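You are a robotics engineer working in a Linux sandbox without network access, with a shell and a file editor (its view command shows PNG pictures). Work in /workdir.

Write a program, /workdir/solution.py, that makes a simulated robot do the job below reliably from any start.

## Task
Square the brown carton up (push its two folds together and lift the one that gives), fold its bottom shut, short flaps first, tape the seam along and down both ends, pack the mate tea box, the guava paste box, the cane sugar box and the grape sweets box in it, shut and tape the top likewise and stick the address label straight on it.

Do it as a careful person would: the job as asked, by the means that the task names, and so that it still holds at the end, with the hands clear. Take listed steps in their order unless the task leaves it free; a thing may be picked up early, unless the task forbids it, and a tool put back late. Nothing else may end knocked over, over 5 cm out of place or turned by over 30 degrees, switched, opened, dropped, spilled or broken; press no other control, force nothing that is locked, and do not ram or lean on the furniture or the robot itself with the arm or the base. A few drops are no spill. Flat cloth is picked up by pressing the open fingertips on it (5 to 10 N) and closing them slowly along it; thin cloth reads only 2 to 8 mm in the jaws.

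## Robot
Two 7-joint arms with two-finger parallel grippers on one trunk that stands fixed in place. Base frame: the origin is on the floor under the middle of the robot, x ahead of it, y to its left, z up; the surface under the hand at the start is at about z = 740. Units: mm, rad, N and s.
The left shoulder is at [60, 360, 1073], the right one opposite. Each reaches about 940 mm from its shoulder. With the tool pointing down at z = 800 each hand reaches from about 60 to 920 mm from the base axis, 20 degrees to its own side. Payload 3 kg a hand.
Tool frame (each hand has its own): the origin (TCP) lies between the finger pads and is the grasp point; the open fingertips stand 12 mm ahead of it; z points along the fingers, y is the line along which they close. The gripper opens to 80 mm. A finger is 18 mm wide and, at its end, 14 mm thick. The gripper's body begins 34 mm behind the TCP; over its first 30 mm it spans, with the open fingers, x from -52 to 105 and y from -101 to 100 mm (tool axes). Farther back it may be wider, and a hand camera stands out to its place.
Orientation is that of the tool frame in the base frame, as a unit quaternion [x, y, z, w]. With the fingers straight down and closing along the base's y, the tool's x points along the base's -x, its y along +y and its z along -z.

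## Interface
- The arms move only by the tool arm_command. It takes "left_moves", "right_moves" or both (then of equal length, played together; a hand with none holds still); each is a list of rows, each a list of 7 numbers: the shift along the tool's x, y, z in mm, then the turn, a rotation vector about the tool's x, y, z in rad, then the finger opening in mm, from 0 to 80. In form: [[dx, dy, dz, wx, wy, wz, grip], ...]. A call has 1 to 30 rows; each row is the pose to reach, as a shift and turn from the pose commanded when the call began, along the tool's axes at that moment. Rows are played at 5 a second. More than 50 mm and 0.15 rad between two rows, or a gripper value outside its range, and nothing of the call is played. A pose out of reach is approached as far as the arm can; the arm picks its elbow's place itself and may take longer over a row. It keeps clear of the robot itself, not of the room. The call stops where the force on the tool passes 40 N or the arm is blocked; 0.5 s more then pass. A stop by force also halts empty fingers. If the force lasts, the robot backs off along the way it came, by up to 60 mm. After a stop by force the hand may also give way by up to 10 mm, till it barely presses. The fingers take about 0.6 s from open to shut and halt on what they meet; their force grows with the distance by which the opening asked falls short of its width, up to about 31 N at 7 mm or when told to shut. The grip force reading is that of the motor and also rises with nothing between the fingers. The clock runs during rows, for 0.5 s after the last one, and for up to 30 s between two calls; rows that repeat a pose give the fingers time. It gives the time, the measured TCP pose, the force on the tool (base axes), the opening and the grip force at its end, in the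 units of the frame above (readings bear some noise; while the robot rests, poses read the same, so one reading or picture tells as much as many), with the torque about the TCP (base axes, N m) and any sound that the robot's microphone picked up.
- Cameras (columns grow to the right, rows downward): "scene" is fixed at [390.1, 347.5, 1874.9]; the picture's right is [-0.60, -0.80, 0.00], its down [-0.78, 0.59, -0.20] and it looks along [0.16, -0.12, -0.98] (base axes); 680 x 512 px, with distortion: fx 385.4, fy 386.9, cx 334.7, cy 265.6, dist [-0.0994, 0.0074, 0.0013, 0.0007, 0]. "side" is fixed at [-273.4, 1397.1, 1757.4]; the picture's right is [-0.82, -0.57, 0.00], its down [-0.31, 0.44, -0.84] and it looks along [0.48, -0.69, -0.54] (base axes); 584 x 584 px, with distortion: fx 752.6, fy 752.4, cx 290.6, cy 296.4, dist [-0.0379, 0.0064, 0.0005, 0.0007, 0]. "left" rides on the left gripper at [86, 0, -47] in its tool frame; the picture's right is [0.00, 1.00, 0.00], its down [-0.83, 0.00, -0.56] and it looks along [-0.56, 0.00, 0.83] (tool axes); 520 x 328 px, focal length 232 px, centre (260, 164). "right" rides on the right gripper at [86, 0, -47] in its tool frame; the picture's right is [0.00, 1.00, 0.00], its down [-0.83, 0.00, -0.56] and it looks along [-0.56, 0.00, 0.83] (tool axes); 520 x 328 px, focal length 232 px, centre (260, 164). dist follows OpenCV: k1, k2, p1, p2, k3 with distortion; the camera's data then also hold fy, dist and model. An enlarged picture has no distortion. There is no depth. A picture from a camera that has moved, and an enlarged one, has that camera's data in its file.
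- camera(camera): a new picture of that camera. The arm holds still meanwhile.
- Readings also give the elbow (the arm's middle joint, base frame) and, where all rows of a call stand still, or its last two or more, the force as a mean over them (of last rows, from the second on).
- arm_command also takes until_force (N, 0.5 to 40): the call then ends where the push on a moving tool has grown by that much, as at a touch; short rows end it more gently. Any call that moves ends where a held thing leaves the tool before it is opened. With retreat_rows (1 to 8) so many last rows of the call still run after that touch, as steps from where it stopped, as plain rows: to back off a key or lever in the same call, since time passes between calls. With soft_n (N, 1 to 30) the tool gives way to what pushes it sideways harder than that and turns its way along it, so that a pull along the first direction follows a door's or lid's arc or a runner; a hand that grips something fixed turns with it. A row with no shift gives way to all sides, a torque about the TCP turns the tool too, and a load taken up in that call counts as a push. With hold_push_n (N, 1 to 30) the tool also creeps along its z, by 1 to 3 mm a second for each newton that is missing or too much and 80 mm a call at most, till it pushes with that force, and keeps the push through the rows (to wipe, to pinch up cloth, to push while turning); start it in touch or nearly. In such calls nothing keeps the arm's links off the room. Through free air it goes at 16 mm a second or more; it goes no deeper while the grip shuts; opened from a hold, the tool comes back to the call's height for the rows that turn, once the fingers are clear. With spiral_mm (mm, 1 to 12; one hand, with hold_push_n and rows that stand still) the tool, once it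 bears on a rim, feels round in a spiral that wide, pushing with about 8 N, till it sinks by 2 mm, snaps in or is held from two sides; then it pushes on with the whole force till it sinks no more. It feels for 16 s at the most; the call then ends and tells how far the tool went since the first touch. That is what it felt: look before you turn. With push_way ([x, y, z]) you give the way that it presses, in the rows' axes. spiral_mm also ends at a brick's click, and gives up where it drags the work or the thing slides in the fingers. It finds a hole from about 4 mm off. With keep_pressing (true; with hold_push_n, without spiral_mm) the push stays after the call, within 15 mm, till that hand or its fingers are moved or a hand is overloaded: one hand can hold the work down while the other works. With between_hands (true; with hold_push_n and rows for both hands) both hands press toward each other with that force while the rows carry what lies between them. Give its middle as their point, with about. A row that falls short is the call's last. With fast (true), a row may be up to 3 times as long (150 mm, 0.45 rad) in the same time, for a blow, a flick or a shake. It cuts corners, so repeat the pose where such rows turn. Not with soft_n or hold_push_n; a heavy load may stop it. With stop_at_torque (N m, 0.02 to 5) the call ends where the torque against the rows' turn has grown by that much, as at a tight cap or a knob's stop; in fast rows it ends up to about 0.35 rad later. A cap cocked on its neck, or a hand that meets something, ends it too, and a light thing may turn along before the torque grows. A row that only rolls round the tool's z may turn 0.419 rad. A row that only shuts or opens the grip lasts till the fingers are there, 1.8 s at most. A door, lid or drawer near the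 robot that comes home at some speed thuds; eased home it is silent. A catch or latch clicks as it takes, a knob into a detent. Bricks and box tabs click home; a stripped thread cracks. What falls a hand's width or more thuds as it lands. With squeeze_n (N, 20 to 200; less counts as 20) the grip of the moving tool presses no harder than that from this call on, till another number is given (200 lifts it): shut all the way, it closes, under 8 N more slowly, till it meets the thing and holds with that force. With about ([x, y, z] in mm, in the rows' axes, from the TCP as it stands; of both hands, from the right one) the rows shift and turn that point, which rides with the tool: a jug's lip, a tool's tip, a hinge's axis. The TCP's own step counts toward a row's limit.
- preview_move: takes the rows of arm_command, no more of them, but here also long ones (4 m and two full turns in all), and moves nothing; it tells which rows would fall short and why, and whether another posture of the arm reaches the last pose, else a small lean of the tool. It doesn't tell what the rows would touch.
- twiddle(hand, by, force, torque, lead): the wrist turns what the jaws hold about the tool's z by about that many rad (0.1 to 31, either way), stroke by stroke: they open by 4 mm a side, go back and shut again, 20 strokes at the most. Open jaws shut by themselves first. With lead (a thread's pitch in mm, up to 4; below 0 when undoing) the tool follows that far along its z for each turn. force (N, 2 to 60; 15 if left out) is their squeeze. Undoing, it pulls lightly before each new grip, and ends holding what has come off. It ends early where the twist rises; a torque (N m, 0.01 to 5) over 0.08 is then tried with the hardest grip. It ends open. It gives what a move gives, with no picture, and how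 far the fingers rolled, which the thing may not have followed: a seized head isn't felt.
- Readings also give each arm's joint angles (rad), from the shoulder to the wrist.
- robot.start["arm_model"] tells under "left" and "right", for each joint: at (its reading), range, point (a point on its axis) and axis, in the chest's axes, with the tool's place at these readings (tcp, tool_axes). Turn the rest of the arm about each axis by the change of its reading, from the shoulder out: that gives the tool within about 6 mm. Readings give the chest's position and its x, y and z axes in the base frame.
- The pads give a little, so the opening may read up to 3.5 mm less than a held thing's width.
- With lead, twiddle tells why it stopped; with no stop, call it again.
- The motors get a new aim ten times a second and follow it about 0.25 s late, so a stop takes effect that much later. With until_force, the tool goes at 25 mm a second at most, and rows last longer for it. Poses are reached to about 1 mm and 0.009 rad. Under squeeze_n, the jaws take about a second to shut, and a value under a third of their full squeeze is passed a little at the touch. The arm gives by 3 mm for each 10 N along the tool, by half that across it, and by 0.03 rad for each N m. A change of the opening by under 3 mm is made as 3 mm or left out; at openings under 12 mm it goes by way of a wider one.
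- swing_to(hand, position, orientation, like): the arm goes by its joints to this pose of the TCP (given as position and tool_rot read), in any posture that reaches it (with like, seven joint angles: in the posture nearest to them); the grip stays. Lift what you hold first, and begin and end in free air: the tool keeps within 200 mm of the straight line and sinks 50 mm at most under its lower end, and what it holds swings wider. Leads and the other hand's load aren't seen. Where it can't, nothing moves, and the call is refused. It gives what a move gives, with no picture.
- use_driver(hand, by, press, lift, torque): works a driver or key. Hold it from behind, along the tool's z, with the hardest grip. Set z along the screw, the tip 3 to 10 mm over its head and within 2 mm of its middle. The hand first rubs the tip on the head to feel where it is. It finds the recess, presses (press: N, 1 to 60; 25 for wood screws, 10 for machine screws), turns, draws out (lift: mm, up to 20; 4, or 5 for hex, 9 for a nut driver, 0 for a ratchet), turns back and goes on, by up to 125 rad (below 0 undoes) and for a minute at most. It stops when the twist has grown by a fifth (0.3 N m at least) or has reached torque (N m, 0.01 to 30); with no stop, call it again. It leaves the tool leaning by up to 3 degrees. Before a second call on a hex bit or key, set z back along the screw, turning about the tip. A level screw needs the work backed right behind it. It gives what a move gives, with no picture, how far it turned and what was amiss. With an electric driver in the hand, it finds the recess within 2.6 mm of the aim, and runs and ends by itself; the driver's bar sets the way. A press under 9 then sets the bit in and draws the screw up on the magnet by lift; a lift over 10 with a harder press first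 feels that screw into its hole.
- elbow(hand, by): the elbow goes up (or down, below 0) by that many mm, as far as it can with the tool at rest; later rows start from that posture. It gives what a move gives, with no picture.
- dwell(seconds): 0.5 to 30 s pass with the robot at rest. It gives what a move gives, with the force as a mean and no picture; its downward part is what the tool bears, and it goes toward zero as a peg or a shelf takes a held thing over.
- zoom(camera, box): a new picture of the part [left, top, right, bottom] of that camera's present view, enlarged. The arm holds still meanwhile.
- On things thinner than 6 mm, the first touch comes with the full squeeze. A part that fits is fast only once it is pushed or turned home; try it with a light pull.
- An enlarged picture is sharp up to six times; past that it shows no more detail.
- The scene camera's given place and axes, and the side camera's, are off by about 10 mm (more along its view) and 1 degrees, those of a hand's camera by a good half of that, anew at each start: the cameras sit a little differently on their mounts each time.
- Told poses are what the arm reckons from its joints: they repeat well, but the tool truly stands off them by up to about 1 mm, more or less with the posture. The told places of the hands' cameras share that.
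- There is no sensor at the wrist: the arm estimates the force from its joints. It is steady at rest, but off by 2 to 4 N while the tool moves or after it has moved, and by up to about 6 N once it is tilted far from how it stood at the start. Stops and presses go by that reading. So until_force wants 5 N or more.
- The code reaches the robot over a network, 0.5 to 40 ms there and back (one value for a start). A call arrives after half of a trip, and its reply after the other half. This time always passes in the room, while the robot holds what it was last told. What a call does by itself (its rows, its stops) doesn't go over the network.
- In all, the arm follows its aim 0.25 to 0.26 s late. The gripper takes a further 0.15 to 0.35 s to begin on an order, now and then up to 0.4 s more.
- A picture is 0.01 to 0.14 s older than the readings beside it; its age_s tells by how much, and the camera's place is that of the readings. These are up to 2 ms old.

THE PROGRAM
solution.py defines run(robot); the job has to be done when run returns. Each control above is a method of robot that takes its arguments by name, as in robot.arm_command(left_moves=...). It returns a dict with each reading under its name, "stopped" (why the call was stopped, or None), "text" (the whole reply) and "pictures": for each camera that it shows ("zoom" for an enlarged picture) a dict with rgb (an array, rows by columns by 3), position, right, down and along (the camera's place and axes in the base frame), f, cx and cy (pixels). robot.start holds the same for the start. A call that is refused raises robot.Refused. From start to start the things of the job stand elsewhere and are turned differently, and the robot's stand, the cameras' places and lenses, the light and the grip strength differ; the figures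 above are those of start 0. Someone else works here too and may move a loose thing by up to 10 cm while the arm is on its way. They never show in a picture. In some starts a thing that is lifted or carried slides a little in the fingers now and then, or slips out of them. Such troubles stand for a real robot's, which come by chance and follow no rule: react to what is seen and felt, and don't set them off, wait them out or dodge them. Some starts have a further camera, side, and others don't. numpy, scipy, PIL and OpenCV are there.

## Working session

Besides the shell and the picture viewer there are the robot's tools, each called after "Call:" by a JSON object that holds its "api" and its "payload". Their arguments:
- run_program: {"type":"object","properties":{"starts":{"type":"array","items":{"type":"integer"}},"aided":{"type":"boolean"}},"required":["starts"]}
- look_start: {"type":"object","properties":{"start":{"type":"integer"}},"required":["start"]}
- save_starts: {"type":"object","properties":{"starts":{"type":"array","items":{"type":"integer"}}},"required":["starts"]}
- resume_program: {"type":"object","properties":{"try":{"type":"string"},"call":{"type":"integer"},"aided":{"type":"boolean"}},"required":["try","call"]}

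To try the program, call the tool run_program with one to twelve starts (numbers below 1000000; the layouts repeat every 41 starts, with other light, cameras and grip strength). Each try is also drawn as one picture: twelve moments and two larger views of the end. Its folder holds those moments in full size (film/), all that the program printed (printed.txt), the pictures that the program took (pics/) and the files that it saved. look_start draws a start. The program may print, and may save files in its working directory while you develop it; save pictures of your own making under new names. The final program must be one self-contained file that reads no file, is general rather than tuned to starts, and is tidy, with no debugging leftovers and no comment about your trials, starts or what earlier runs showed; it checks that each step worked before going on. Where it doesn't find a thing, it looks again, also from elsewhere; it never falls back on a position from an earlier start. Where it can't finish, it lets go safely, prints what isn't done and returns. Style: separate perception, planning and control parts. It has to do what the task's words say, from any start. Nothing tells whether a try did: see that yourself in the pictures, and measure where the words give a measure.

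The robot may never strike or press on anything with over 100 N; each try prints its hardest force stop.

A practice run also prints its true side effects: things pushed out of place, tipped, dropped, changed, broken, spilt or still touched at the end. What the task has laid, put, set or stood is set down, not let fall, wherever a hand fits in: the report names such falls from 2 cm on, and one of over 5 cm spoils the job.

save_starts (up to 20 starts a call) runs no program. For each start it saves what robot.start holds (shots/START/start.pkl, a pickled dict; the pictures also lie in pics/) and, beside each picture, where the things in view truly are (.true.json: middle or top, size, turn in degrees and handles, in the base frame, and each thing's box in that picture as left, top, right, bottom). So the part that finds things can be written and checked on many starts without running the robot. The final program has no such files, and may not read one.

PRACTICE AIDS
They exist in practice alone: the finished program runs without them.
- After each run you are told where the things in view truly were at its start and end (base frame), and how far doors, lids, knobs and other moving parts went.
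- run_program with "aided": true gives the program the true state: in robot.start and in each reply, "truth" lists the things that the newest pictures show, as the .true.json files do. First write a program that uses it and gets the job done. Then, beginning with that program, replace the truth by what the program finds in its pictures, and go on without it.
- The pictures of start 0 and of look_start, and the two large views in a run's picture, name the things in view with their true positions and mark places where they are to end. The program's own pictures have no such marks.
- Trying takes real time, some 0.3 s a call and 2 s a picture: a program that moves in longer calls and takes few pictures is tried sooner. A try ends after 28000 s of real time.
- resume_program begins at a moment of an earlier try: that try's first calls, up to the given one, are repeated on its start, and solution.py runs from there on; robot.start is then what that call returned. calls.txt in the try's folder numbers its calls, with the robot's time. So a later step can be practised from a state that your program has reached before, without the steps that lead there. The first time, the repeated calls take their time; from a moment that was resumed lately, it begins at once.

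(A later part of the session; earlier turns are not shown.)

```bash
cd /workdir; cat src/40_planning.py src/42_moves.py
```

```text
# ======================================================================== planning

def distance_to(shape, points):
    """A lower bound of each point's distance from a shape; negative inside it."""
    nearest = np.full(len(points), np.inf)
    for lower, upper in shape:
        axis, sides = upper[0] - lower[0], np.roll(lower, -1, 0) - lower
        normals = np.vstack([np.cross(sides, axis), axis, -axis])
        anchors = np.vstack([lower, upper[0], lower[0]])
        normals *= np.sign(np.sum(normals * (anchors - (lower + upper).mean(0) / 2), 1))[:, None]
        normals /= np.linalg.norm(normals, axis=1)[:, None]
        nearest = np.minimum(nearest, np.max(points @ normals.T - np.sum(normals * anchors, 1), axis=1))
    return nearest


def hand_points(poses, opening):
    points = np.vstack([outline(finger_shape(opening), 4), outline(hand_body_shape(), 7)])
    return np.vstack([carry(pose, points) for pose in poses])


class Room:
    """The table and what stands on it, the carton aside."""

    CELL = 5.0

    def __init__(self):
        self.things = {}
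        self.top = self.relief = None

    def shapes(self, without=()):
        return [prism for name, pose in self.things.items() if name not in without
                for prism in placed(pose, own_shape(name))]

    def _cells(self, image, points):
        return lookup(image.astype(np.float32), (points[:, 1::-1] - AREA[::-1, 0]) / self.CELL)

    def on_table(self, points):
        return self._cells(self.top, points) > 0.5

    def gaps(self, points, without=(), more=()):
        gaps = distance_to(self.shapes(without) + list(more), points)
        if self.relief is not None:
            relief = self._cells(cv2.dilate(self.relief, np.ones((3, 3))), points)
            gaps = np.minimum(gaps, np.where(relief > 1, 0.6 * (points[:, 2] - TABLE - relief), np.inf))
        return gaps

    def clearance(self, points, without=(), more=()):
        return self.gaps(points, without, more).min()


def densified(poses, step=70.0, angle=25.0):
    dense = [poses[0]]
    for a, b in zip(poses, poses[1:]):
        count = int(np.max(apart(a, b) / vec(step, angle))) + 1
        dense += [blend(a, b, (i + 1) / count) for i in range(count)]
    return dense


class Arm:
    """The kinematics of one arm."""

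    # Postures to begin a search from: fingers down, toward the other hand, and ahead in two ways.
    SEEDS = ((0.2, 0.3, 0, 1.9, 0, 1), (0.4, 0.4, -0.3, 2.1, 1.4, 1.3),
             (1.1, 0.6, 0, 2.1, -2, 1.4), (0.4, 0, 0.1, 2.5, -2.6, 1))

    def __init__(self, model, chest, side):
        self.side = side
        self.at, self.limits = np.array(model['at']), np.array(model['range'])
        self.points = carry(chest, model['point'])
        self.axes = np.array([chest[:3, :3] @ unit(axis) for axis in model['axis']])
        self.tool = chest @ frame(Rotation.from_matrix(np.transpose(model['tool_axes'])).as_matrix(), model['tcp'])

    def forward(self, joints):
        """The tool's pose, and each joint's axis and a point on it."""
        rotation, offset = np.eye(3), np.zeros(3)
        axes, points = np.empty((2, 7, 3))
        for i, angle in enumerate(joints - self.at):
            axes[i], points[i] = rotation @ self.axes[i], rotation @ self.points[i] + offset
            rotation = rotation @ cv2.Rodrigues(self.axes[i] * angle)[0]
            offset = points[i] - rotation @ self.points[i]
        return frame(rotation, offset) @ self.tool, axes, points

    def solve(self, goal, joints):
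        """Joint angles near the given ones that reach a pose, or None."""
        middle, half = self.limits.mean(1), np.ptp(self.limits, axis=1) / 2
        for step in range(50):
            tool, axes, points = self.forward(joints)
            error = np.r_[(goal[:3, 3] - tool[:3, 3]) / 300, cv2.Rodrigues(goal[:3, :3] @ tool[:3, :3].T)[0].ravel()]
            if step > 3 and np.abs(error).max() < 0.003:
                return joints
            jacobian = np.vstack([np.cross(axes, tool[:3, 3] - points).T / 300, axes.T])
            used = (joints - middle) / half
            freedom = jacobian.T * np.clip(8 * (1 - np.abs(used)), 0.03, 1)[:, None]
            undo = freedom @ np.linalg.inv(jacobian @ freedom + 5e-4 * np.eye(6))
            ease = -0.12 * used ** 7 * (step < 25)
            change = undo @ (error - jacobian @ ease) + ease
            joints = np.clip(joints + change * min(1, 0.4 / (np.abs(change).max() + 1e-9)), *self.limits.T)
        return None

    def follow(self, poses, joints):
        """The joint angles along a path, or None if the arm cannot stay on it."""
        track = []
        for pose in densified(poses):
            joints = self.solve(pose, joints)
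            if joints is None or track and np.abs(joints - track[-1]).max() > 1.2:
                return None
            track.append(joints)
        return np.array(track)

    def arc(self, ends, postures):
        """The poses between two ends as the joints turn evenly, in postures near the given ones; [] if there are none."""
        first, last = (self.solve(pose, joints) for pose, joints in zip(ends, postures))
        if first is None or last is None:
            return []
        count = 2 + int(np.abs(last - first).max() / 0.35)
        return [ends[0], *(self.forward(joints)[0] for joints in np.linspace(first, last, count + 1)[1:-1]), ends[1]]

    def comfort(self, track, room, more=()):
        """High when the joints keep off their ends, the elbow is up and out and the links are clear."""
        if track is None:
            return -np.inf
        spare = min((track - self.limits[:, 0]).min(), (self.limits[:, 1] - track).min(), track[:, 3].min() - 0.5)
        points = np.array([self.forward(joints)[2] for joints in track])
        elbow, wrist, last = points[:, 3], points[:, 5], points[:, 6]
        links = np.vstack([elbow, (elbow + wrist) / 2, wrist, last])
        gap = min(room.clearance(links, more=more), links[:, 2].min() - TABLE) - 55
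        return (min(spare, 0.3) + min(gap, 25) / 100 + (elbow[:, 2].min() - 1300) / 2000
                + min((self.side * elbow[:, 1]).min() - 250, 0) / 700)

    def best_track(self, poses, room, more=()):
        """The most comfortable way to follow a path: its comfort and its joint angles."""
        starts = []
        for seed, roll in itertools.product(self.SEEDS, (-2.4, -0.8, 0.8)):
            joints = self.solve(poses[0], vec(*seed, roll))
            if joints is not None and all(np.abs(joints - other).max() > 0.5 for other in starts):
                starts.append(joints)
        tracks = [self.follow(poses, joints) for joints in starts] + [None]
        return max(((self.comfort(track, room, more), track) for track in tracks), key=lambda pair: pair[0])


def fingertips(rotation, point):
    """The tool pose that has the middle of its fingertips at a point."""
    return frame(rotation, point - TIP * rotation[:, 2])


def touching(rotation, point, normal, opening, gap=0.0):
    """The tool pose whose fingertips stand over a point and, with their nearest corner, at its plane."""
    half = opening / 2 + FINGER[1]
    nearest = np.min(corners((FINGER[0], 2 * half, 0)) @ rotation.T @ normal)
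    return fingertips(rotation, point + normal * (gap - nearest))


def in_frame(base, poses):
    return [base @ pose for pose in poses]


def watching(hand, x, y, z):
    """A pose from which a hand's camera looks at a place from that hand's own side."""
    return frame(pointing_down(90 * SIDE[hand], -4), (x - 20, y + 190 * SIDE[hand], z))


def survey_poses(hand):
    stations = ((540, 340, 180, -10), (600, 400, 90, -15), (640, 300, 20, -20), (600, 320, 90, -40), (580, 200, 90, -4))
    return [frame(pointing_down(SIDE[hand] * heading, lean), (x, SIDE[hand] * y, 1130)) for x, y, heading, lean in stations]


class Squaring:
    """Pushing the flat carton's folds together, so that it opens as a diamond on its lower crease.

    The `leading` hand has the fold of the lower long wall, the `trailing` hand the other one.
    """

    # opening of the carton, lift of the lower long wall, lean of the two hands, push
    STAGES = ((6, 0, 4.5, 4.5, 32), (12, 0, 5, 5, 28), (20, 2, 6, 5, 22), (30, 6, 8, 4, 18), (45, 14, 10, 2, 14),
              (60, 22, 13, 0, 0), (75, 28, 16, 0, 0), (90, 34, 20, 0, 0), (105, 39, 26, -3, 0),
              (115, 42, 32, -5, 0), (125, 44, 38, -5, 0), (133, 46, 43, -5, 0))
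    RETURN = ((110, 40, 30, -3), (95, 34, 24, 0), (88, 22, 25, 0), (86, 11, 28, 0))
    OPENING = 30
    PLACES = (0, -20, 20, -35, 35)     # along the folds

    def __init__(self, carton, along):
        self.base = carton.ground @ frame(origin=(along, -LONG / 2 - SHORT / 2 * sin(carton.skew), TABLE + 4))
        self.leading, self.trailing = HANDS if self.base[1, 1] > 0 else HANDS[::-1]
        opened = 90 + carton.skew
        self.beginning = (opened, 0, 4.5, 4.5)
        self.stages = [(angle, lift * np.interp(angle - opened, (0, 2 * opened), (0, 1)), *rest)
                       for angle, lift, *rest in self.STAGES if angle > opened + 3]

    def poses(self, opened, lift, lead_lean, trail_lean, press=0.0):
        lead = LONG * vec(0, cos(lift), sin(lift))
        trail = SHORT * vec(0, -cos(opened - lift), sin(opened - lift))
        out = unit(lead - trail) * (BOARD * sin(opened / 2) - press)
        poses = {}
        for hand, fold, rotation, below in ((self.leading, lead + out, pointing_down(90, lead_lean), min(1 + 2 * lift, 6)),
                                            (self.trailing, trail - out, pointing_down(-90, -trail_lean), min(7 + lift, 10))):
            poses[hand] = self.base @ fingertips(rotation, fold + FINGER[0] / 2 * rotation[:, 0] + below * rotation[:, 2])
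        return poses

    def hover(self, height):
        """The hands beside the folds, not yet touching."""
        poses = self.poses(*self.beginning, press=-6)
        return {hand: raised(pose, height + (hand == self.trailing) * 0.5) for hand, pose in poses.items()}

    def leaving(self, press):
        """The leading finger lets its fold slide down; then both hands draw away."""
        last = self.poses(*self.RETURN[-1], press)
        out = self.base[:3, 1]
        return [{self.leading: shifted(backed(last[self.leading], back), aside * out),
                 self.trailing: shifted(last[self.trailing], -away * out)} for back, aside, away in ((0, 14, 12), (25, 14, 35))]

    def path(self, hand):
        stages = [stage[:4] for stage in self.stages[::-2][::-1]] + list(self.RETURN)
        return [self.hover(60)[hand], self.hover(0)[hand]] + [self.poses(*stage)[hand] for stage in stages]

    def clearance(self, room):
        return min(room.clearance(hand_points(self.path(hand), self.OPENING)) for hand in HANDS)

    def result(self, skew):
        """The carton as it lies afterward, if it keeps that skew."""
        centre = carry(self.base, (0, LONG / 2 + SHORT / 2 * sin(skew), 0))
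        return lying_carton(*centre[:2], yaw_of(self.base), skew)


def plan_squaring(carton, room):
    """The place along the folds at which the hands have the most room."""
    return max((Squaring(carton, along) for along in Squaring.PLACES),
               key=lambda plan: min(plan.clearance(room), 8))


def plan_drag(carton, room):
    """The shortest shift of the flat carton that leaves the hands room at its folds."""
    own = outline(carton.shape(), 12)
    hands = [np.vstack([hand_points(Squaring(carton, along).path(hand)[1:4], Squaring.OPENING) for hand in HANDS])
             for along in Squaring.PLACES[::3] + Squaring.PLACES[-1:]]
    feet, at_first = carry(carton.ground, grid((-70, 70), (-110, 110), (0,))), min(room.clearance(own), 4)

    def merit(shift):
        if not room.on_table(feet + shift).all():
            return -np.inf
        swept = room.clearance(np.vstack([own + shift / 2, own + shift]))
        return (min(max(room.clearance(points + shift) for points in hands), 8) - np.linalg.norm(shift) / 40
                + 3 * min(swept - at_first, 0))

    coarse = max(grid(range(-120, 41, 20), range(-45, 46, 15), (0,)), key=merit)
    return max(coarse + grid((-10, 0, 10), (-8, -4, 0, 4, 8), (0,)), key=merit)


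def carried(carton, goal, room, steps=8):
    """Frames that take a carton to a goal, low over the table and clear of what stands on it."""
    own = carry(inverse(carton.frame), outline(carton.shape(), 4))
    frames = []
    for share in np.linspace(0, 1, steps + 1):
        pose = blend(carton.frame, goal, share)
        pose = raised(pose, TABLE + 30 - carry(pose, own)[:, 2].min())
        while 0 < share < 1 and room.clearance(carry(pose, own)) < 18 and pose[2, 3] < TABLE + 300:
            pose = raised(pose, 15)
        frames.append(pose)
    for i in range(1, steps):
        frames[i] = at_height(frames[i], max(frames[i][2, 3], frames[i - 1][2, 3] - 25, frames[i + 1][2, 3] - 25))
    return frames


@dataclass
class Carry:
    hand: str
    grasp: np.ndarray
    path: list
    goal: Carton


def plan_stand_up(carton, spot, room, arms):
    """Pinch the upper long flap of the lying carton and stand it at the spot, that flap's end up."""
    goal = standing_carton(*spot, carton.other_flaps == SHUT)
    options = []
    for hand, slant, along, roll in itertools.product(HANDS, (0, -25, 25, -45, 45), (0, -45, 45), (90, -90)):
        rotation = turn(X, slant) @ pointing_down(roll)
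        own = frame(rotation, (SHORT / 2 * cos(carton.skew) + BOARD / 2, SHORT / 2 * sin(carton.skew) + along,
                               DEPTH / 2 + FLAP - 22 * cos(slant)))
        options.append((abs(slant) / 300 + abs(along) / 900, hand, own))
    frames = carried(carton, goal.frame, room)
    best, best_merit = None, -np.inf
    for penalty, hand, own in sorted(options, key=lambda option: option[0]):
        if best_merit > 0.5 - penalty:
            break
        grasp = carton.frame @ own
        path = [pose @ own for pose in frames] + [goal.frame @ own]
        approach = [raised(backed(grasp, 55), 150), backed(grasp, 55), grasp]
        gap = room.clearance(hand_points(approach + path, 50))
        comfort, _ = arms[hand].best_track(approach + path[::2] + path[-1:], room)
        if comfort + min(gap - 10, 0) / 30 - penalty > best_merit:
            best, best_merit = Carry(hand, grasp, path, goal), comfort + min(gap - 10, 0) / 30 - penalty
    if best is None:
        raise Setback('no arm can stand the carton up from where it lies')
    return best


def short_flap_poses(carton, angle, gap=0.0):
    """Both shut hands on the short flaps; they begin at the sharp corners, which squares the carton."""
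    radius = np.interp(angle, (0, 60, 90, 120, 150), (55, 50, 40, 32, 30))
    lean, twist = np.interp(angle, (0, 60, 110, 150), (50, 40, 22, 10)), np.interp(angle, (60, 100), (10, 22))
    aside = np.interp(angle, (20, 60), (np.clip(2 * carton.skew, -15, 15), 0))
    poses = {}
    for hand, side in SIDE.items():
        crease = vec(side * aside, side * (LONG + BOARD) / 2, carton.crease - STEP)
        up, out = vec(0, -side * sin(angle), cos(angle)), vec(0, side * cos(angle), sin(angle))
        rotation = pointing_down(180 - side * twist, 0, -side * lean)
        poses[hand] = carton.ground @ touching(rotation, crease + radius * up, out, 0, BOARD / 2 + gap)
    return poses


LONG_FLAP_SIDE = {'left': 1, 'right': -1}     # the left hand takes the far flap, the right one the near flap
STAGGER = 40.0                                # each hand works this far to its own side


def long_flap_poses(carton, angle, gap=0.0):
    """Both hands outside the long flaps: against the edge of one that leans out, else on its face."""
    poses = {}
    for hand, side in LONG_FLAP_SIDE.items():
        rotation = pointing_down(90 - 90 * side, np.interp(angle, (0, 60), (0, 5 if side > 0 else 28)))
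        crease = vec(side * (SHORT + BOARD) / 2, side * STAGGER, carton.crease)
        up, out = vec(-side * sin(angle), 0, cos(angle)), vec(side * cos(angle), 0, sin(angle))
        if angle < 0:
            edge = crease + FLAP * up + (FINGER[0] / 2 + BOARD / 2 + gap) * side * X
            pose = fingertips(rotation, edge - 16 * Z)
        else:
            radius = np.interp(angle, (0, 30, 50, 70, 88), (58, 52, 48, 42, 38))
            pose = touching(rotation, crease + radius * up, out, 80, BOARD / 2 + gap)
        poses[hand] = carton.ground @ pose
    return poses


def spreading_poses(carton, angle, gap=0.0):
    """Both open hands inside the long flaps, side by side, bending them outward."""
    poses = {}
    for hand, side in LONG_FLAP_SIDE.items():
        crease = vec(side * SHORT / 2, side * STAGGER, carton.crease)
        up, inward = vec(side * sin(angle), 0, cos(angle)), vec(-side * cos(angle), 0, sin(angle))
        rotation = pointing_down(90 - 90 * side, 0 if side > 0 else 15)
        poses[hand] = carton.ground @ touching(rotation, crease + 56 * up, inward, 80, BOARD / 2 + gap)
    return poses


HOLDING_OPENING = 72


def holding_pose(carton, along, lean, height):
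    """The left hand astride the seam, its fingertips at a height over the shut flaps."""
    return carton.ground @ fingertips(pointing_down(90, lean), vec(0, along, carton.crease + 2 + height))


def gun_grasp(gun, room, more=()):
    """The grasp on the gun's handle, leaning no more than the things beside it ask for."""
    grasps = [gun @ GUN_GRIP @ frame(turn(X, lean)) for lean in (0, 6, -6, 12, -12)]
    return max(grasps, key=lambda grasp: min(room.clearance(hand_points([grasp], 50), ['gun'], more), 6))


def lifting_path(grasp):
    """Raise the gun's tail first: while the gun is level enough to sag, the table is just under its nose."""
    own = carry(inverse(GUN_GRIP), outline(gun_shape(), 2))
    back = unit(grasp[:3, 0] * (1, 1, 0))
    poses = [frame(turn(np.cross(back, Z), pitch) @ grasp[:3, :3], grasp[:3, 3] + 2.5 * pitch * back)
             for pitch in (0, 10, 20, 30)]
    return [raised(pose, TABLE + 6 - carry(pose, own)[:, 2].min()) for pose in poses]


def taping_pose(carton, along, height, slant):
    """The gun's roller over the seam, at a height from the shut flaps; it leads the hand by `slant`."""
    forward = vec(0, sin(slant), -cos(slant))
    rotation = np.c_[forward, np.cross(-X, forward), -X]
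    roller = vec(0, along, carton.crease + 2 + height)
    return carton.ground @ frame(rotation, roller - rotation @ GUN_ROLLER) @ GUN_GRIP


class Tipping:
    """Laying the carton on its far wall, squeezed between both hands at its ends."""

    OPENING = 36

    def __init__(self, carton):
        self.carton = carton
        self.goal = lying_carton(*carry(carton.ground, (max(12, 585 - carton.frame[0, 3]), 0, 0))[:2],
                                 yaw_of(carton.ground), shut_behind=True)

    def hands(self, pose, gap):
        poses = {}
        for hand, side in SIDE.items():
            rotation = turn(Y, 62) @ np.c_[-Z, side * X, -side * Y] @ turn(Y, -6)
            poses[hand] = pose @ touching(rotation, vec(28 - HALF_SHORT, side * HALF_LONG, DEPTH / 2 - 36),
                                          side * Y, self.OPENING, gap)
        return poses

    def frames(self):
        own = carry(inverse(self.carton.frame), outline(self.carton.shape(), 2))
        end = self.goal.frame @ frame(turn(Y, 180))
        frames = [blend(self.carton.frame, end, share) for share in np.linspace(0, 1, 10)]
        return [raised(pose, TABLE + 14 - carry(pose, own)[:, 2].min()) for pose in frames] + [end]


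PACKING_LEAN = 26.0              # lets the hand's camera pass over the near wall


def box_grasps(name, pose, rolls=(0,)):
    """The grasps across a box, with the hand leaning away from its camera.

    A hand that is rolled to one side reaches farther; the box then comes round between the closing fingers.
    """
    top = BOXES[name][1][2] / 2
    return [pose @ planar(0, 0, heading) @ frame(pointing_down(0, -lean, roll), (6, 0, top - 3 - abs(roll) / 3))
            for roll in rolls for lean in (PACKING_LEAN, 18) for heading in (0, 180)]


def plan_box_pick(name, room, carton, arm):
    """The way to a box and, if the arm can go on from there without a change of posture, into the carton."""
    def rated(grasp):
        pick = [raised(grasp, 55), grasp]
        onward = [at_height(grasp, carton.crease + 150), *reaching_path(carton, 0, TABLE + 50)[::4]]
        gap = room.clearance(hand_points(pick, 80), [name], carton.shape())
        return [(min(gap, 6) / 10 + 2 * grasp[2, 2] + arm.best_track(path, room, carton.shape())[0] - penalty, path)
                for path, penalty in ((pick + onward, 0), (pick, 0.35))]

    for roll in (0, 8, 16, 24):
        options = [option for grasp in box_grasps(name, room.things[name], {roll, -roll}) for option in rated(grasp)]
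        merit, path = max(options, key=lambda option: option[0])
        if merit > -np.inf:
            return path
    raise Setback(f'the {name} is out of reach')


def box_in_hand(box, grasp):
    """How a box sits in the hand once its sides lie flat against the pads."""
    seen = inverse(grasp) @ box
    across = seen[:3, 1] * np.sign(seen[1, 1])
    return frame(cv2.Rodrigues(np.cross(across, Y))[0]) @ seen


def inside_pose(carton, roll, z):
    """The hand in the carton, which its body all but fills; each degree of roll swings the fingers 1 mm along y."""
    rotation = turn(X, -roll) @ pointing_down(0, -PACKING_LEAN)
    return carton.ground @ planar(0, 0, 180) @ frame(rotation, (18, 67 * rotation[1, 2], z))


def reaching_path(carton, roll, z):
    """The hand's way down into the carton, to a height or till its camera nears the flap."""
    stations = ((0, carton.crease + 150), (0, carton.crease + 60), (0, max(carton.crease - 6, z + 25)),
                (roll, z + 20), (roll, max(z, TABLE + 41)))
    return [inside_pose(carton, *station) for station in stations]


def packing_path(carton, name, in_hand, roll, floor):
    """The way down that leaves a box standing at the height `floor`."""
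    lowest = carry(inside_pose(carton, roll, 0) @ in_hand, corners(BOXES[name][1]))[:, 2].min()
    return reaching_path(carton, roll, floor - lowest)


def nudging_path(carton, end):
    """The shut fingers go down beside a box; opening, they will slide it to that end of the carton."""
    stations = ((-9 * end, TABLE + 85), (-9 * end, TABLE + 75), (-9 * end, TABLE + 45), (0, TABLE + 41))
    return [inside_pose(carton, *station) for station in stations]


def peering_pose(carton, z):
    """The left hand's camera straight over the carton."""
    return carton.ground @ frame(pointing_down(90, -20), (0, -62, z))


LABEL_PITCH = 52.0               # how far the fingers that take the label point down
LABEL_BITE = 11.0
LABEL_OPENING = 30


def label_rotation(camera):
    """Fingers ahead along x and down, one above the other, with the camera to the left (1) or right (-1)."""
    return turn(Y, LABEL_PITCH) @ np.c_[camera * Y, camera * Z, X]


def peeling_path(label, camera):
    """Hook the lower finger under the label's free end, bend that end up to the fingers' slope, and peel."""
    rotation, third = label_rotation(camera), LABEL[0] / 3
    ahead, up = rotation[:, 2], camera * rotation[:, 1]
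    end = vec(-LABEL[0] / 2, 0, 0)
    hook = end + LABEL_BITE * ahead + (LABEL_OPENING / 2 - 4) * up
    pinch = end + third * X - (third - LABEL_BITE) * ahead
    points = [hook - 60 * ahead, hook - 25 * ahead, hook, pinch, pinch + (0, 0, 40), pinch + (-10, 0, 135)]
    return [label @ fingertips(rotation, point) for point in points]


LABEL_PLACE = vec(-35, 0, 0)     # the label's middle on the carton's top


def laying_path(carton, camera):
    """Touch the hanging end of the label down, then lay the rest back along the seam."""
    rotation = turn(Z, 90) @ label_rotation(camera)
    stations = ((170, 190), (47, 150), (47, 100), (46, 80), (68, 58), (82, 39), (88, 26))
    return [carton.ground @ fingertips(rotation, LABEL_PLACE + (0, LABEL[0] / 2 - back, carton.crease + 2 + height))
            for back, height in stations]


def taping_yaw(y):
    """How a carton at this y has to be turned for the right arm to reach both of its ends with the gun."""
    return (y - 15) / 9


def plan_spot(room):
    """Where the carton stands for the work: in easy reach, and out of the way of all that is picked up."""
    picks = [[hand_points([grasp], 80) for grasp in box_grasps(name, room.things[name])] for name in BOXES]
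    picks.append([hand_points([gun_grasp(room.things['gun'], room)], 50)])

    def merit(spot):
        carton = standing_carton(*spot, True, (-55, -55, 0, 0))
        bulk = placed(carton.ground, [span((-HALF_SHORT, HALF_SHORT), (-HALF_LONG, HALF_LONG), (TABLE, TABLE + 220)),
                                      span((-140, 140), (-110, 110), (carton.crease, carton.crease + 50))])
        feet = carry(carton.ground, grid((-HALF_SHORT - 8, HALF_SHORT), (-HALF_LONG, HALF_LONG), (0,)))
        gaps = [room.clearance(outline(bulk, 12)), room.clearance(hand_points([long_flap_poses(carton, -60, 8)['left']], 80))]
        gaps += [max(distance_to(bulk, points).min() for points in options) for options in picks]
        return (np.minimum(gaps, 25).sum() + 3 * np.minimum(gaps, 8).sum() - 300 * np.sum(~room.on_table(feet))
                - abs(spot[0] - 575) / 4 - abs(spot[1] - 15) / 8)

    return max((vec(x, y, taping_yaw(y)) for x in range(545, 666, 15) for y in range(-75, 61, 15)), key=merit)
```

```bash
cd /workdir; cat src/50_control.py src/52_mover.py
```

```text
# ======================================================================== control

class Arms:
    """Moves the two arms and keeps track of what they were told and what they report."""

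    ROWS_PER_SECOND = 5
    ROWS_PER_CALL = 30

    def __init__(self, robot):
        self.robot = robot
        self.readings = robot.start
        self.sounds = []
        self.aim = {hand: self.pose(hand) for hand in HANDS}
        self.opening = {hand: float(np.clip(self.width(hand), 0, 80)) for hand in HANDS}

    def call(self, control, **arguments):
        reply = getattr(self.robot, control)(**arguments)
        if 'left_position' in reply:
            self.readings = reply
        self.sounds += [line for line in reply['text'].splitlines() if line.startswith('heard')]
        return reply

    def pose(self, hand):
        rotation = Rotation.from_quat(self.readings[hand + '_tool_rot']).as_matrix()
        return frame(rotation, self.readings[hand + '_position'])

    def force(self, hand):
        return np.array(self.readings[hand + '_contact_force'])

    def width(self, hand):
        return self.readings[hand + '_grip_width']

    def holds(self, hand, width):
        """Whether the fingers are shut on something about that wide."""
        return self.opening[hand] == 0 and abs(self.width(hand) + 1.5 - width) < 6

    def joints(self, hand):
        return np.array(self.readings[hand + '_joint angles'])

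    def picture(self, hand):
        """A picture from a hand's camera, with the pose of that hand."""
        return self.call('camera', camera=hand)['pictures'][hand], self.pose(hand)

    def wait(self, seconds):
        self.call('dwell', seconds=seconds)

    def move(self, paths, speed=150.0, spin=35.0, opening=None, settle=0, knocks=0, **options):
        """Play poses through together; `paths` maps hands to a pose or to equally long lists.

        Returns whether a touch that was asked for has ended the move. After so many `knocks` the move
        goes on at half its speed; any other stop is a setback, and so is a hand that falls short.
        """
        self.opening.update(opening or {})
        rows = self._rows(paths, speed, spin, settle)
        count = len(next(iter(rows.values())))
        for part in np.array_split(np.arange(count), -(-count // self.ROWS_PER_CALL)):
            moves = {hand + '_moves': [self._row(hand, poses[i]) for i in part] for hand, poses in rows.items()}
            reply = self.call('arm_command', **moves, **options)
            stopped = reply['stopped'] or ''
            short = [hand for hand, poses in rows.items() if self._fell_short(hand, poses[part[-1]], reply)]
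            for hand, poses in rows.items():
                self.aim[hand] = self.pose(hand) if stopped or hand in short else poses[part[-1]]
            if stopped and 'until_force' in options and 'left the tool' not in stopped:
                return True
            if knocks and 'passed its limit' in stopped:
                row = re.search(r'row (\d+)', stopped)
                rest = {hand: poses[part[int(row[1]) - 1 if row else -1]:] for hand, poses in rows.items()}
                return self.move(rest, speed / 2, spin / 2, knocks=knocks - 1, **options)
            if stopped or short:
                raise Setback(stopped or f'the {short[0]} hand fell short of its aim')
        return False

    def work(self, paths, speed=40.0, **options):
        """Move in touch with the carton, where an edge that slips past a finger may give a knock."""
        return self.move(paths, speed, knocks=2, **options)

    def grip(self, openings, settle=3, **options):
        """Move the fingers alone."""
        self.work({hand: self.aim[hand] for hand in openings}, opening=openings, settle=settle, **options)

    def resume_aim(self, *hands):
        """A stop shifts the commanded pose by an untold amount; in free air the measured pose gives it back."""
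        for hand in hands:
            distance, angle = apart(self.aim[hand], self.pose(hand))
            if distance > 1.8 or angle > 0.8:
                self.aim[hand] = self.pose(hand)

    def can_follow(self, paths):
        """Whether the arms, from their present postures, reach all poses of their paths."""
        for hand, path in paths.items():
            rows = [self._row(hand, pose) for pose in path]
            text = self.call('preview_move', **{hand + '_moves': rows})['text']
            if 'fall short' in text and 'other arm' not in text:
                return False
        return True

    def swing(self, hand, pose, posture):
        """Go to a pose by the joints, through free air; False if there is no way."""
        try:
            reply = self.call('swing_to', hand=hand, position=pose[:3, 3].tolist(), like=posture.tolist(),
                              orientation=Rotation.from_matrix(pose[:3, :3]).as_quat().tolist())
        except self.robot.Refused:
            return False
        self.aim[hand] = self.pose(hand) if reply['stopped'] else pose
        if reply['stopped']:
            raise Setback(reply['stopped'])
        return True

    def _rows(self, paths, speed, spin, settle):
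        paths = {hand: [path] if isinstance(path, np.ndarray) else list(path) for hand, path in paths.items()}
        per_row = vec(min(speed, 240), min(spin, 41)) / self.ROWS_PER_SECOND
        rows = {hand: [] for hand in paths}
        last = dict(self.aim)
        for goals in zip(*paths.values()):
            goals = dict(zip(paths, goals))
            count = max(1, int(np.ceil(max(np.max(apart(last[hand], goals[hand]) / per_row) for hand in goals))))
            for hand, goal in goals.items():
                rows[hand] += [blend(last[hand], goal, share) for share in np.linspace(0, 1, count + 1)[1:]]
            last = goals
        return {hand: poses + poses[-1:] * settle for hand, poses in rows.items()}

    def _row(self, hand, pose):
        step = inverse(self.aim[hand]) @ pose
        return [*step[:3, 3].tolist(), *rotation_vector(step[:3, :3]).tolist(), float(self.opening[hand])]

    def _fell_short(self, hand, goal, reply):
        distance, angle = apart(self.pose(hand), goal)
        if 'out of reach' in reply['text']:
            return distance > 5 or angle > 2
        return distance > 18 or angle > 8


class Mover:
    """Takes the hands from one piece of work to the next, high over the table."""

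    CRUISE = 1130.0

    def __init__(self, arms, room):
        self.arms, self.room = arms, room
        start = arms.robot.start
        chest = frame(np.transpose(start['chest axes']), start['chest position'])
        self.models = {hand: Arm(start['arm_model'][hand], chest, SIDE[hand]) for hand in HANDS}
        self.height = self.CRUISE

    def go(self, paths, opening=None):
        """Move through free air: briskly, but gently with the tape gun, which sags in the fingers if jerked."""
        arms = self.arms
        if any(arms.holds(hand, GUN_HANDLE_WIDTH) for hand in paths):
            arms.move(paths, 90, 28, settle=1)
        elif opening or any(max(apart(arms.aim[hand], pose)) > 1 for hand in paths for pose in paths[hand]):
            arms.move(paths, 240, 41, opening, settle=1)

    def aloft(self, hand, pose, joints):
        """The way up to cruising height and the posture there; it bends toward the shoulder if the arm runs out."""
        model = self.models[hand]
        rise = max(self.height + 60 * abs(pose[2, 1]) - pose[2, 3], 0)
        inward = unit((model.points[0] - pose[:3, 3]) * (1, 1, 0))
        for straight, drawn in itertools.product((0.5, 0.3, 0.15), range(0, 240, 30)):
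            way = [raised(pose, straight * rise), shifted(pose, rise * Z + drawn * inward)]
            track = model.follow([pose] + way, joints)
            if (track is not None and track[:, 3].min() > min(0.6, joints[3] - 0.2)
                    and track[-1, 3] > min(0.75, joints[3] - 0.05)):
                return way, track[-1]
        return [raised(pose, 50), raised(pose, 100)], joints

    def rise(self, *hands):
        self.go({hand: self.aloft(hand, self.arms.aim[hand], self.arms.joints(hand))[0] for hand in hands})
        self.arms.resume_aim(*hands)

    def travel(self, paths, opening=None, more=()):
        """Bring hands to the first poses of their paths, in postures that can follow those paths."""
        self.rise(*paths)
        highs, descents = {}, {}
        for hand, path in paths.items():
            model = self.models[hand]
            comfort, track = model.best_track(path, self.room, more)
            if track is None:
                raise Setback(f"the work is out of the {hand} arm's reach")
            (via, high), posture = self.aloft(hand, path[0], track[0])
            if not self.leads_to(hand, [high], [via] + path, comfort - 0.15, more):
                self.swing(hand, high, posture)
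            highs[hand], descents[hand] = [high], [via, path[0]]
        self.go(highs, opening)
        self.go(descents)

    def leads_to(self, hand, way, path, comfort, more):
        """Whether an arm, as it stands, can go a way and then follow a path with that much comfort."""
        model = self.models[hand]
        across = model.follow([self.arms.aim[hand]] + way, self.arms.joints(hand))
        return (model.comfort(across, self.room) > min(0.2, comfort)
                and model.comfort(model.follow(way[-1:] + path, across[-1]), self.room, more) > comfort
                and self.arms.can_follow({hand: way + path}))

    def bring(self, hand, name, in_hand, path, more):
        """Carry a thing to the first pose of a path, no higher than need be."""
        model, start = self.models[hand], self.arms.aim[hand]
        points = np.vstack([carry(in_hand, outline(own_shape(name))), hand_points([np.eye(4)], 50)])
        comfort, track = model.best_track(path, self.room, more)
        for rise in range(0, 330, 30) if track is not None else ():
            height = min(start[2, 3], path[0][2, 3]) + rise
            way = model.arc([raised(pose, max(height - pose[2, 3], 0)) for pose in (start, path[0])],
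                            [self.arms.joints(hand), track[0]])
            if way:
                swept = np.vstack([carry(pose, points) for pose in densified(way, 20, 8)])
                if (self.room.clearance(swept, [name], more) > 15 and swept[:, 2].min() > TABLE + 3
                        and self.leads_to(hand, way, path, min(comfort - 0.15, 0.1), more)):
                    return self.go({hand: way + path[:1]})
        return self.travel({hand: path}, more=more)

    def retreat(self, hand, path):
        """Go back to the start of a path from wherever on it the hand is."""
        nearest = np.argmin([sum(apart(self.arms.aim[hand], pose)) for pose in path])
        self.arms.work({hand: path[nearest::-1]})

    def part(self):
        """Draw the hands apart."""
        aim = self.arms.aim
        line = 35 * unit((aim['left'] - aim['right'])[:3, 3] * (1, 1, 0))
        self.arms.work({hand: shifted(aim[hand], SIDE[hand] * line) for hand in HANDS})

    def swing(self, hand, pose, posture):
        """Change an arm's posture; the other hand makes way if it is free and there is no way past it."""
        other = HANDS[hand == 'left']
        if self.arms.swing(hand, pose, posture):
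            return
        aside = self.arms.aim[other]
        if aside[2, 3] > self.CRUISE - 10 and SIDE[other] * aside[1, 3] < 450:
            self.arms.move({other: frame(aside[:3, :3], (520, 500 * SIDE[other], aside[2, 3]))}, speed=240)
        if not self.arms.swing(hand, pose, posture):
            raise Setback(f'the {hand} arm finds no way to its work')

    def park(self, *hands):
        self.travel({hand: [frame(pointing_down(90 * SIDE[hand]), (440, 570 * SIDE[hand], self.height))]
                     for hand in hands})
```

```bash
cd /workdir; sed -n 1,300p src/60_job.py
```

```text
# ======================================================================== the job

def expect(condition, otherwise):
    if not condition:
        raise Setback(otherwise)


def together(stages):
    """Turn a list of poses for both hands into a path for each hand."""
    return {hand: [stage[hand] for stage in stages] for hand in stages[0]}


def both(opening):
    return dict.fromkeys(HANDS, opening)


@contextmanager
def on_setback(undo, *arguments):
    """Undo a piece of work that fails, before the failure is passed on."""
    try:
        yield
    except Setback:
        with suppress(Setback):
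            undo(*arguments)
        raise


class Lookout:
    """Takes the hands' cameras to where they see things, and keeps what is known about them."""

    FINDERS = {**{name: partial(find_box, name=name) for name in BOXES}, 'gun': find_gun, 'label': find_label}

    def __init__(self, arms, mover, room):
        self.arms, self.mover, self.room = arms, mover, room
        self.lenses = {hand: Lens() for hand in HANDS}
        self.carton = None
        self.views = []          # those in which the carton was last found
        self.doubts = {}

    def look(self, *hands):
        return [View(*self.arms.picture(hand), self.arms.width(hand), self.lenses[hand]) for hand in hands]

    def look_from(self, poses):
        self.mover.travel({hand: [pose] for hand, pose in poses.items()}, dict.fromkeys(poses, 80))
        return self.look(*poses)

    def seek(self, what, finder, place, hands=HANDS):
        """Look at a place until a finder finds its thing, from other sides if need be; returns it and the views."""
        views = []
        for dx, dy, dz in ((0, 0, 0), (60, -90, 30), (-60, 90, 60)):
            x, y = np.clip(place[0] + dx, 520, 720), np.clip(place[1] + dy, -420, 420)
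            views += self.look_from({hand: watching(hand, x, y, self.mover.height + dz) for hand in hands})
            found = finder(views)
            if found is not None:
                return found, views
        raise Setback(f'the {what} is not to be seen')

    def survey(self):
        self.mover.rise(*HANDS)
        views = []
        for poses in zip(*map(survey_poses, HANDS)):
            self.arms.move(dict(zip(HANDS, poses)), 240, 41, both(80), settle=1)
            views += self.look(*HANDS)
        for lens in self.lenses.values():
            learn_colour_cast([view for view in views if view.lens is lens])
        expect(learn_mounts(views, list(self.lenses.values())) > 60, 'the views share too little to check the cameras')
        self.carton = find_flat_carton(views) or self.seek('carton', find_flat_carton, (620, 0))[0]
        for name, finder in self.FINDERS.items():
            pose = finder(views)
            side = 1 if name in BOXES else -1
            self.room.things[name] = self.seek(name, finder, (640, 250 * side))[0] if pose is None else pose
        self.room.top, self.room.relief = map_table(views, self.room.shapes() + self.carton.shape(), Room.CELL)

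    def see_carton(self, *guesses, hands=HANDS):
        """Find the carton in one of some states; by default in the one in which it was last seen."""
        guesses = guesses or (self.carton,)
        self.mover.height = max(Mover.CRUISE, *(outline(guess.shape(), 2)[:, 2].max() + 165 for guess in guesses))
        finder = lambda views: find_carton(views, *guesses)
        self.carton, self.views = self.seek('carton', finder, guesses[0].frame[:2, 3], hands)
        return self.carton

    def see_thing(self, name, hand):
        """Find a loose thing; one that lies far from where it was is looked at again from there."""
        for _ in range(2):
            last = self.room.things[name]
            place = outline(placed(last, own_shape(name)), 2).mean(0)[:2] - (20, 90 * SIDE[hand])
            self.room.things[name], _ = self.seek(name, self.FINDERS[name], place, [hand])
            if apart(last, self.room.things[name])[0] < 50:
                break
        return self.room.things[name]

    def see_inside(self):
        x, y = self.carton.frame[:2, 3]
        return self.look_from({'left': peering_pose(self.carton, self.mover.height),
                               'right': watching('right', x, y - 170, self.mover.height)})[:1]

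    def confirm_carton(self, *hands, tolerance=7):
        carton, found = fit_carton(self.look(*hands), self.carton, (8, 5, 3))
        self._confirm('carton', self.carton.frame, carton.frame, found, tolerance)

    def confirm_thing(self, name, hand, colour, shape):
        expected = self.room.things[name]
        pose, found = locate(self.look(hand), colour, shape, expected[2, 3], place_of(expected), (20, 14, 8, 5, 3, 3))
        self._confirm(name, expected, pose, found, 7)

    def _confirm(self, name, expected, seen, found, tolerance):
        """Object to a thing that a last close look misses, unless a second search has found it there again."""
        doubted = self.doubts.pop(name, None)
        if found.support > 0.4 and apart(seen, expected)[0] < tolerance:
            return
        if doubted is None or apart(doubted, expected)[0] > 4:
            self.doubts[name] = expected
            raise Setback(f'the {name} seems to have been moved')


class Job:
    """The steps of the job. Each can be tried again after a setback, and checks what it has done."""

    def __init__(self, robot):
        self.arms, self.room = Arms(robot), Room()
        self.mover = Mover(self.arms, self.room)
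        self.eyes = Lookout(self.arms, self.mover, self.room)
        self.spot = None                 # where the carton stands for the work
        self.outcomes = []               # the states in which the present step may leave the carton
        self.gun_home = None             # while the gun is out: where it belongs
        self.lifted = set()              # the boxes that have been in the hand
        self.first_end = -1              # the end of the carton at which the first box lies
        self.stack = TABLE + BOARD       # the height of what lies in the carton's middle
        self.label_side = None           # while the label is in the hand: the side of that hand's camera

    @property
    def carton(self):
        return self.eyes.carton

    def steps(self):
        def closing(end):
            return [(f'shutting the {end}', self.shut), (f'taping the {end}', self.tape),
                    ('putting the tape gun back', self.tidy_gun)]

        return [('finding the things', self.survey), ('squaring the carton', self.square),
                ('standing the carton on its top', self.stand_up), *closing('bottom'),
                ('laying the carton down', self.tip_over), ('standing the carton on its bottom', self.stand_up),
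                ('opening the top', self.spread),
                *[(f'packing the {name}', partial(self.pack, name)) for name in BOXES],
                *closing('top'), ('sticking the label on', self.label)]

    def attempt(self, name, step):
        """Try a step till it works; returns whether it has."""
        self.outcomes = []
        for tries in range(5):
            try:
                if tries:
                    self.take_stock()
                step()
                return True
            except Setback as setback:
                print(f'{name}: {setback}')
                self.stand_back()
        return False

    def stand_back(self):
        for hand in HANDS:
            with suppress(Setback):
                self.arms.work({hand: raised(self.arms.aim[hand], 40)})
                self.mover.rise(hand)

    def take_stock(self):
        if self.carton is not None:
            self.eyes.see_carton(self.carton, *self.outcomes, hands=['left'] if self.label_side else HANDS)

    def survey(self):
        self.eyes.survey()
        self.spot = plan_spot(self.room)

    # ---- the carton

    def square(self):
        if self.carton.skew > -25:
            return
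        plan = plan_squaring(self.eyes.see_carton(), self.room)
        if plan.clearance(self.room) < 0 and self.carton.skew == FLAT:
            self.drag(plan_drag(self.carton, self.room))
            plan = plan_squaring(self.carton, self.room)
        self.mover.travel({hand: plan.path(hand) for hand in HANDS}, both(plan.OPENING))
        self.eyes.confirm_carton(*HANDS)
        self.outcomes = [plan.result(skew) for skew in (-10, -30, -50, -70)]
        with on_setback(self.mover.part):
            self.push_folds(plan)
        expect(self.eyes.see_carton(*self.outcomes, self.carton).skew > -25, 'the carton has not stayed open')

    def push_folds(self, plan):
        arms = self.arms
        arms.move(plan.hover(0), speed=40, settle=1)
        rest = arms.force(plan.leading) - arms.force(plan.trailing)

        def correction(wanted):
            line = unit(arms.aim[plan.leading][:3, 3] - arms.aim[plan.trailing][:3, 3])
            return 0.45 * (wanted - (arms.force(plan.leading) - arms.force(plan.trailing) - rest) @ line / 2)

        press = 0.0
        while self.carton.skew == FLAT and correction(31) > 0.7:
            press += min(correction(31), 5.5)
            expect(press < 24, 'the fingers have missed the folds')
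            arms.work(plan.poses(*plan.beginning, press), speed=20, settle=1)
        for *stage, push in plan.stages:
            press += np.clip(correction(push), -6, 2) if push else 0
            arms.work(plan.poses(*stage, press), settle=1)
        arms.wait(5)
        arms.work(together([plan.poses(*stage, press) for stage in plan.RETURN] + plan.leaving(press)))

    def drag(self, shift):
        """Slide the flat carton under the fingertips of one hand."""
        arms, hand = self.arms, 'left' if self.carton.frame[1, 3] > 0 else 'right'
        over = fingertips(pointing_down(90 * SIDE[hand]), (*self.carton.frame[:2, 3], TABLE + 16))
        self.mover.travel({hand: [raised(over, 40), shifted(over, shift)]}, {hand: 80})
        self.eyes.confirm_carton(hand)
        arms.move({hand: over})
        arms.work({hand: at_height(over, TABLE + TIP + 2 * BOARD - 3.5)}, speed=15, settle=1)
        arms.work({hand: shifted(arms.aim[hand], shift)})
        arms.work({hand: raised(arms.aim[hand], 30)})
        self.eyes.see_carton(self.carton.moved(*shift))

    def stands_at_spot(self):
        distance, angle = apart(self.carton.ground, planar(*self.spot))
        return self.carton.standing and distance < 30 and angle < 8

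    def stand_up(self):
        if self.stands_at_spot():
            return
        arms = self.arms
        plan = plan_stand_up(self.carton, self.spot, self.room, self.mover.models)
        hand, ready = plan.hand, backed(plan.grasp, 55)

        def let_go():
            arms.grip({hand: 30}, settle=2)
            arms.work({hand: backed(arms.aim[hand], 50)}, speed=80)

        self.mover.park(HANDS[hand == 'left'])
        self.mover.travel({hand: [ready, plan.grasp] + plan.path}, {hand: 50})
        self.eyes.confirm_carton(hand, tolerance=16)
        self.outcomes = [plan.goal]
        with on_setback(let_go):
            arms.move({hand: plan.grasp}, speed=50, settle=1)
            arms.grip({hand: 0}, squeeze_n=200)
            with on_setback(lambda: arms.width(hand) > 1 and self.mover.retreat(hand, [plan.grasp] + plan.path)):
                arms.work({hand: plan.path[:-1]}, speed=90, spin=25)
                arms.work({hand: plan.path[-1]}, speed=25, settle=1)
        let_go()
        self.eyes.see_carton(*self.outcomes, self.carton)
        expect(self.stands_at_spot(), 'the carton is not standing in its place')

    def shut(self):
        self.fold_short_flaps()
        self.fold_long_flaps()

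    def fold_short_flaps(self):
        arms, carton = self.arms, self.carton
        first = min(*carton.flaps[2:], 0)
        folding = [short_flap_poses(carton, angle) for angle in (first, *range(15, 151, 15))]
        ready = short_flap_poses(carton, first, 25)
        self.mover.travel(together([ready] + folding[::3]), both(0))
        self.eyes.confirm_carton(*HANDS)
        self.outcomes = [replace(carton, skew=0.0, flaps=(*carton.flaps[:2], 88, 88))]
        arms.move(short_flap_poses(carton, first, 4), speed=60)
        arms.work(together(folding), speed=32)
        arms.wait(10)
        arms.work(together(folding[:5:-1] + [short_flap_poses(carton, 78, 25)]), speed=45)
        self.eyes.see_carton(*self.outcomes)

    def fold_long_flaps(self):
        arms, carton = self.arms, self.carton
        first = min(*carton.flaps[:2], 0) - 1
        angles = [first, *(angle for angle in (-40, -25, -10) if angle > first), 10, 20, 30, 50, 70, 88]
        folding = [long_flap_poses(carton, angle) for angle in angles]
        self.mover.travel(together([long_flap_poses(carton, first, 10)] + folding[::2]), both(80))
        self.eyes.confirm_carton(*HANDS)
        self.outcomes = [replace(carton, flaps=(angle, angle, 90, 90)) for angle in (first / 2, 0)]
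        expect(not arms.move(together(folding), until_force=20, speed=35), 'the long flaps jam on the short ones')
        arms.wait(4)
        arms.work(together([long_flap_poses(carton, 60, 4), long_flap_poses(carton, 30, 8)]), speed=60)
        self.eyes.see_carton(replace(carton, flaps=(50, 50, 90, 90)))

    def hold_carton(self, along, lean):
        """Press both long flaps down with the left hand."""
        poses = [holding_pose(self.carton, along, lean, height) for height in (62, 4, -3)]
        self.mover.travel({'left': poses}, {'left': HOLDING_OPENING})
        self.arms.work({'left': poses[1]})
        self.arms.work({'left': poses[2]}, speed=15, settle=1)

    def release_carton(self):
        self.arms.work({'left': raised(self.arms.aim['left'], 70)}, speed=60)
        self.mover.park('left')

    def tip_over(self):
        if not self.carton.standing:
            return
        arms, plan = self.arms, Tipping(self.carton)
        frames, start = plan.frames(), self.carton.frame
        path = [plan.hands(pose, -6) for pose in frames]
        leaving = [plan.hands(frames[-1], gap) for gap in (8, 40)]
```

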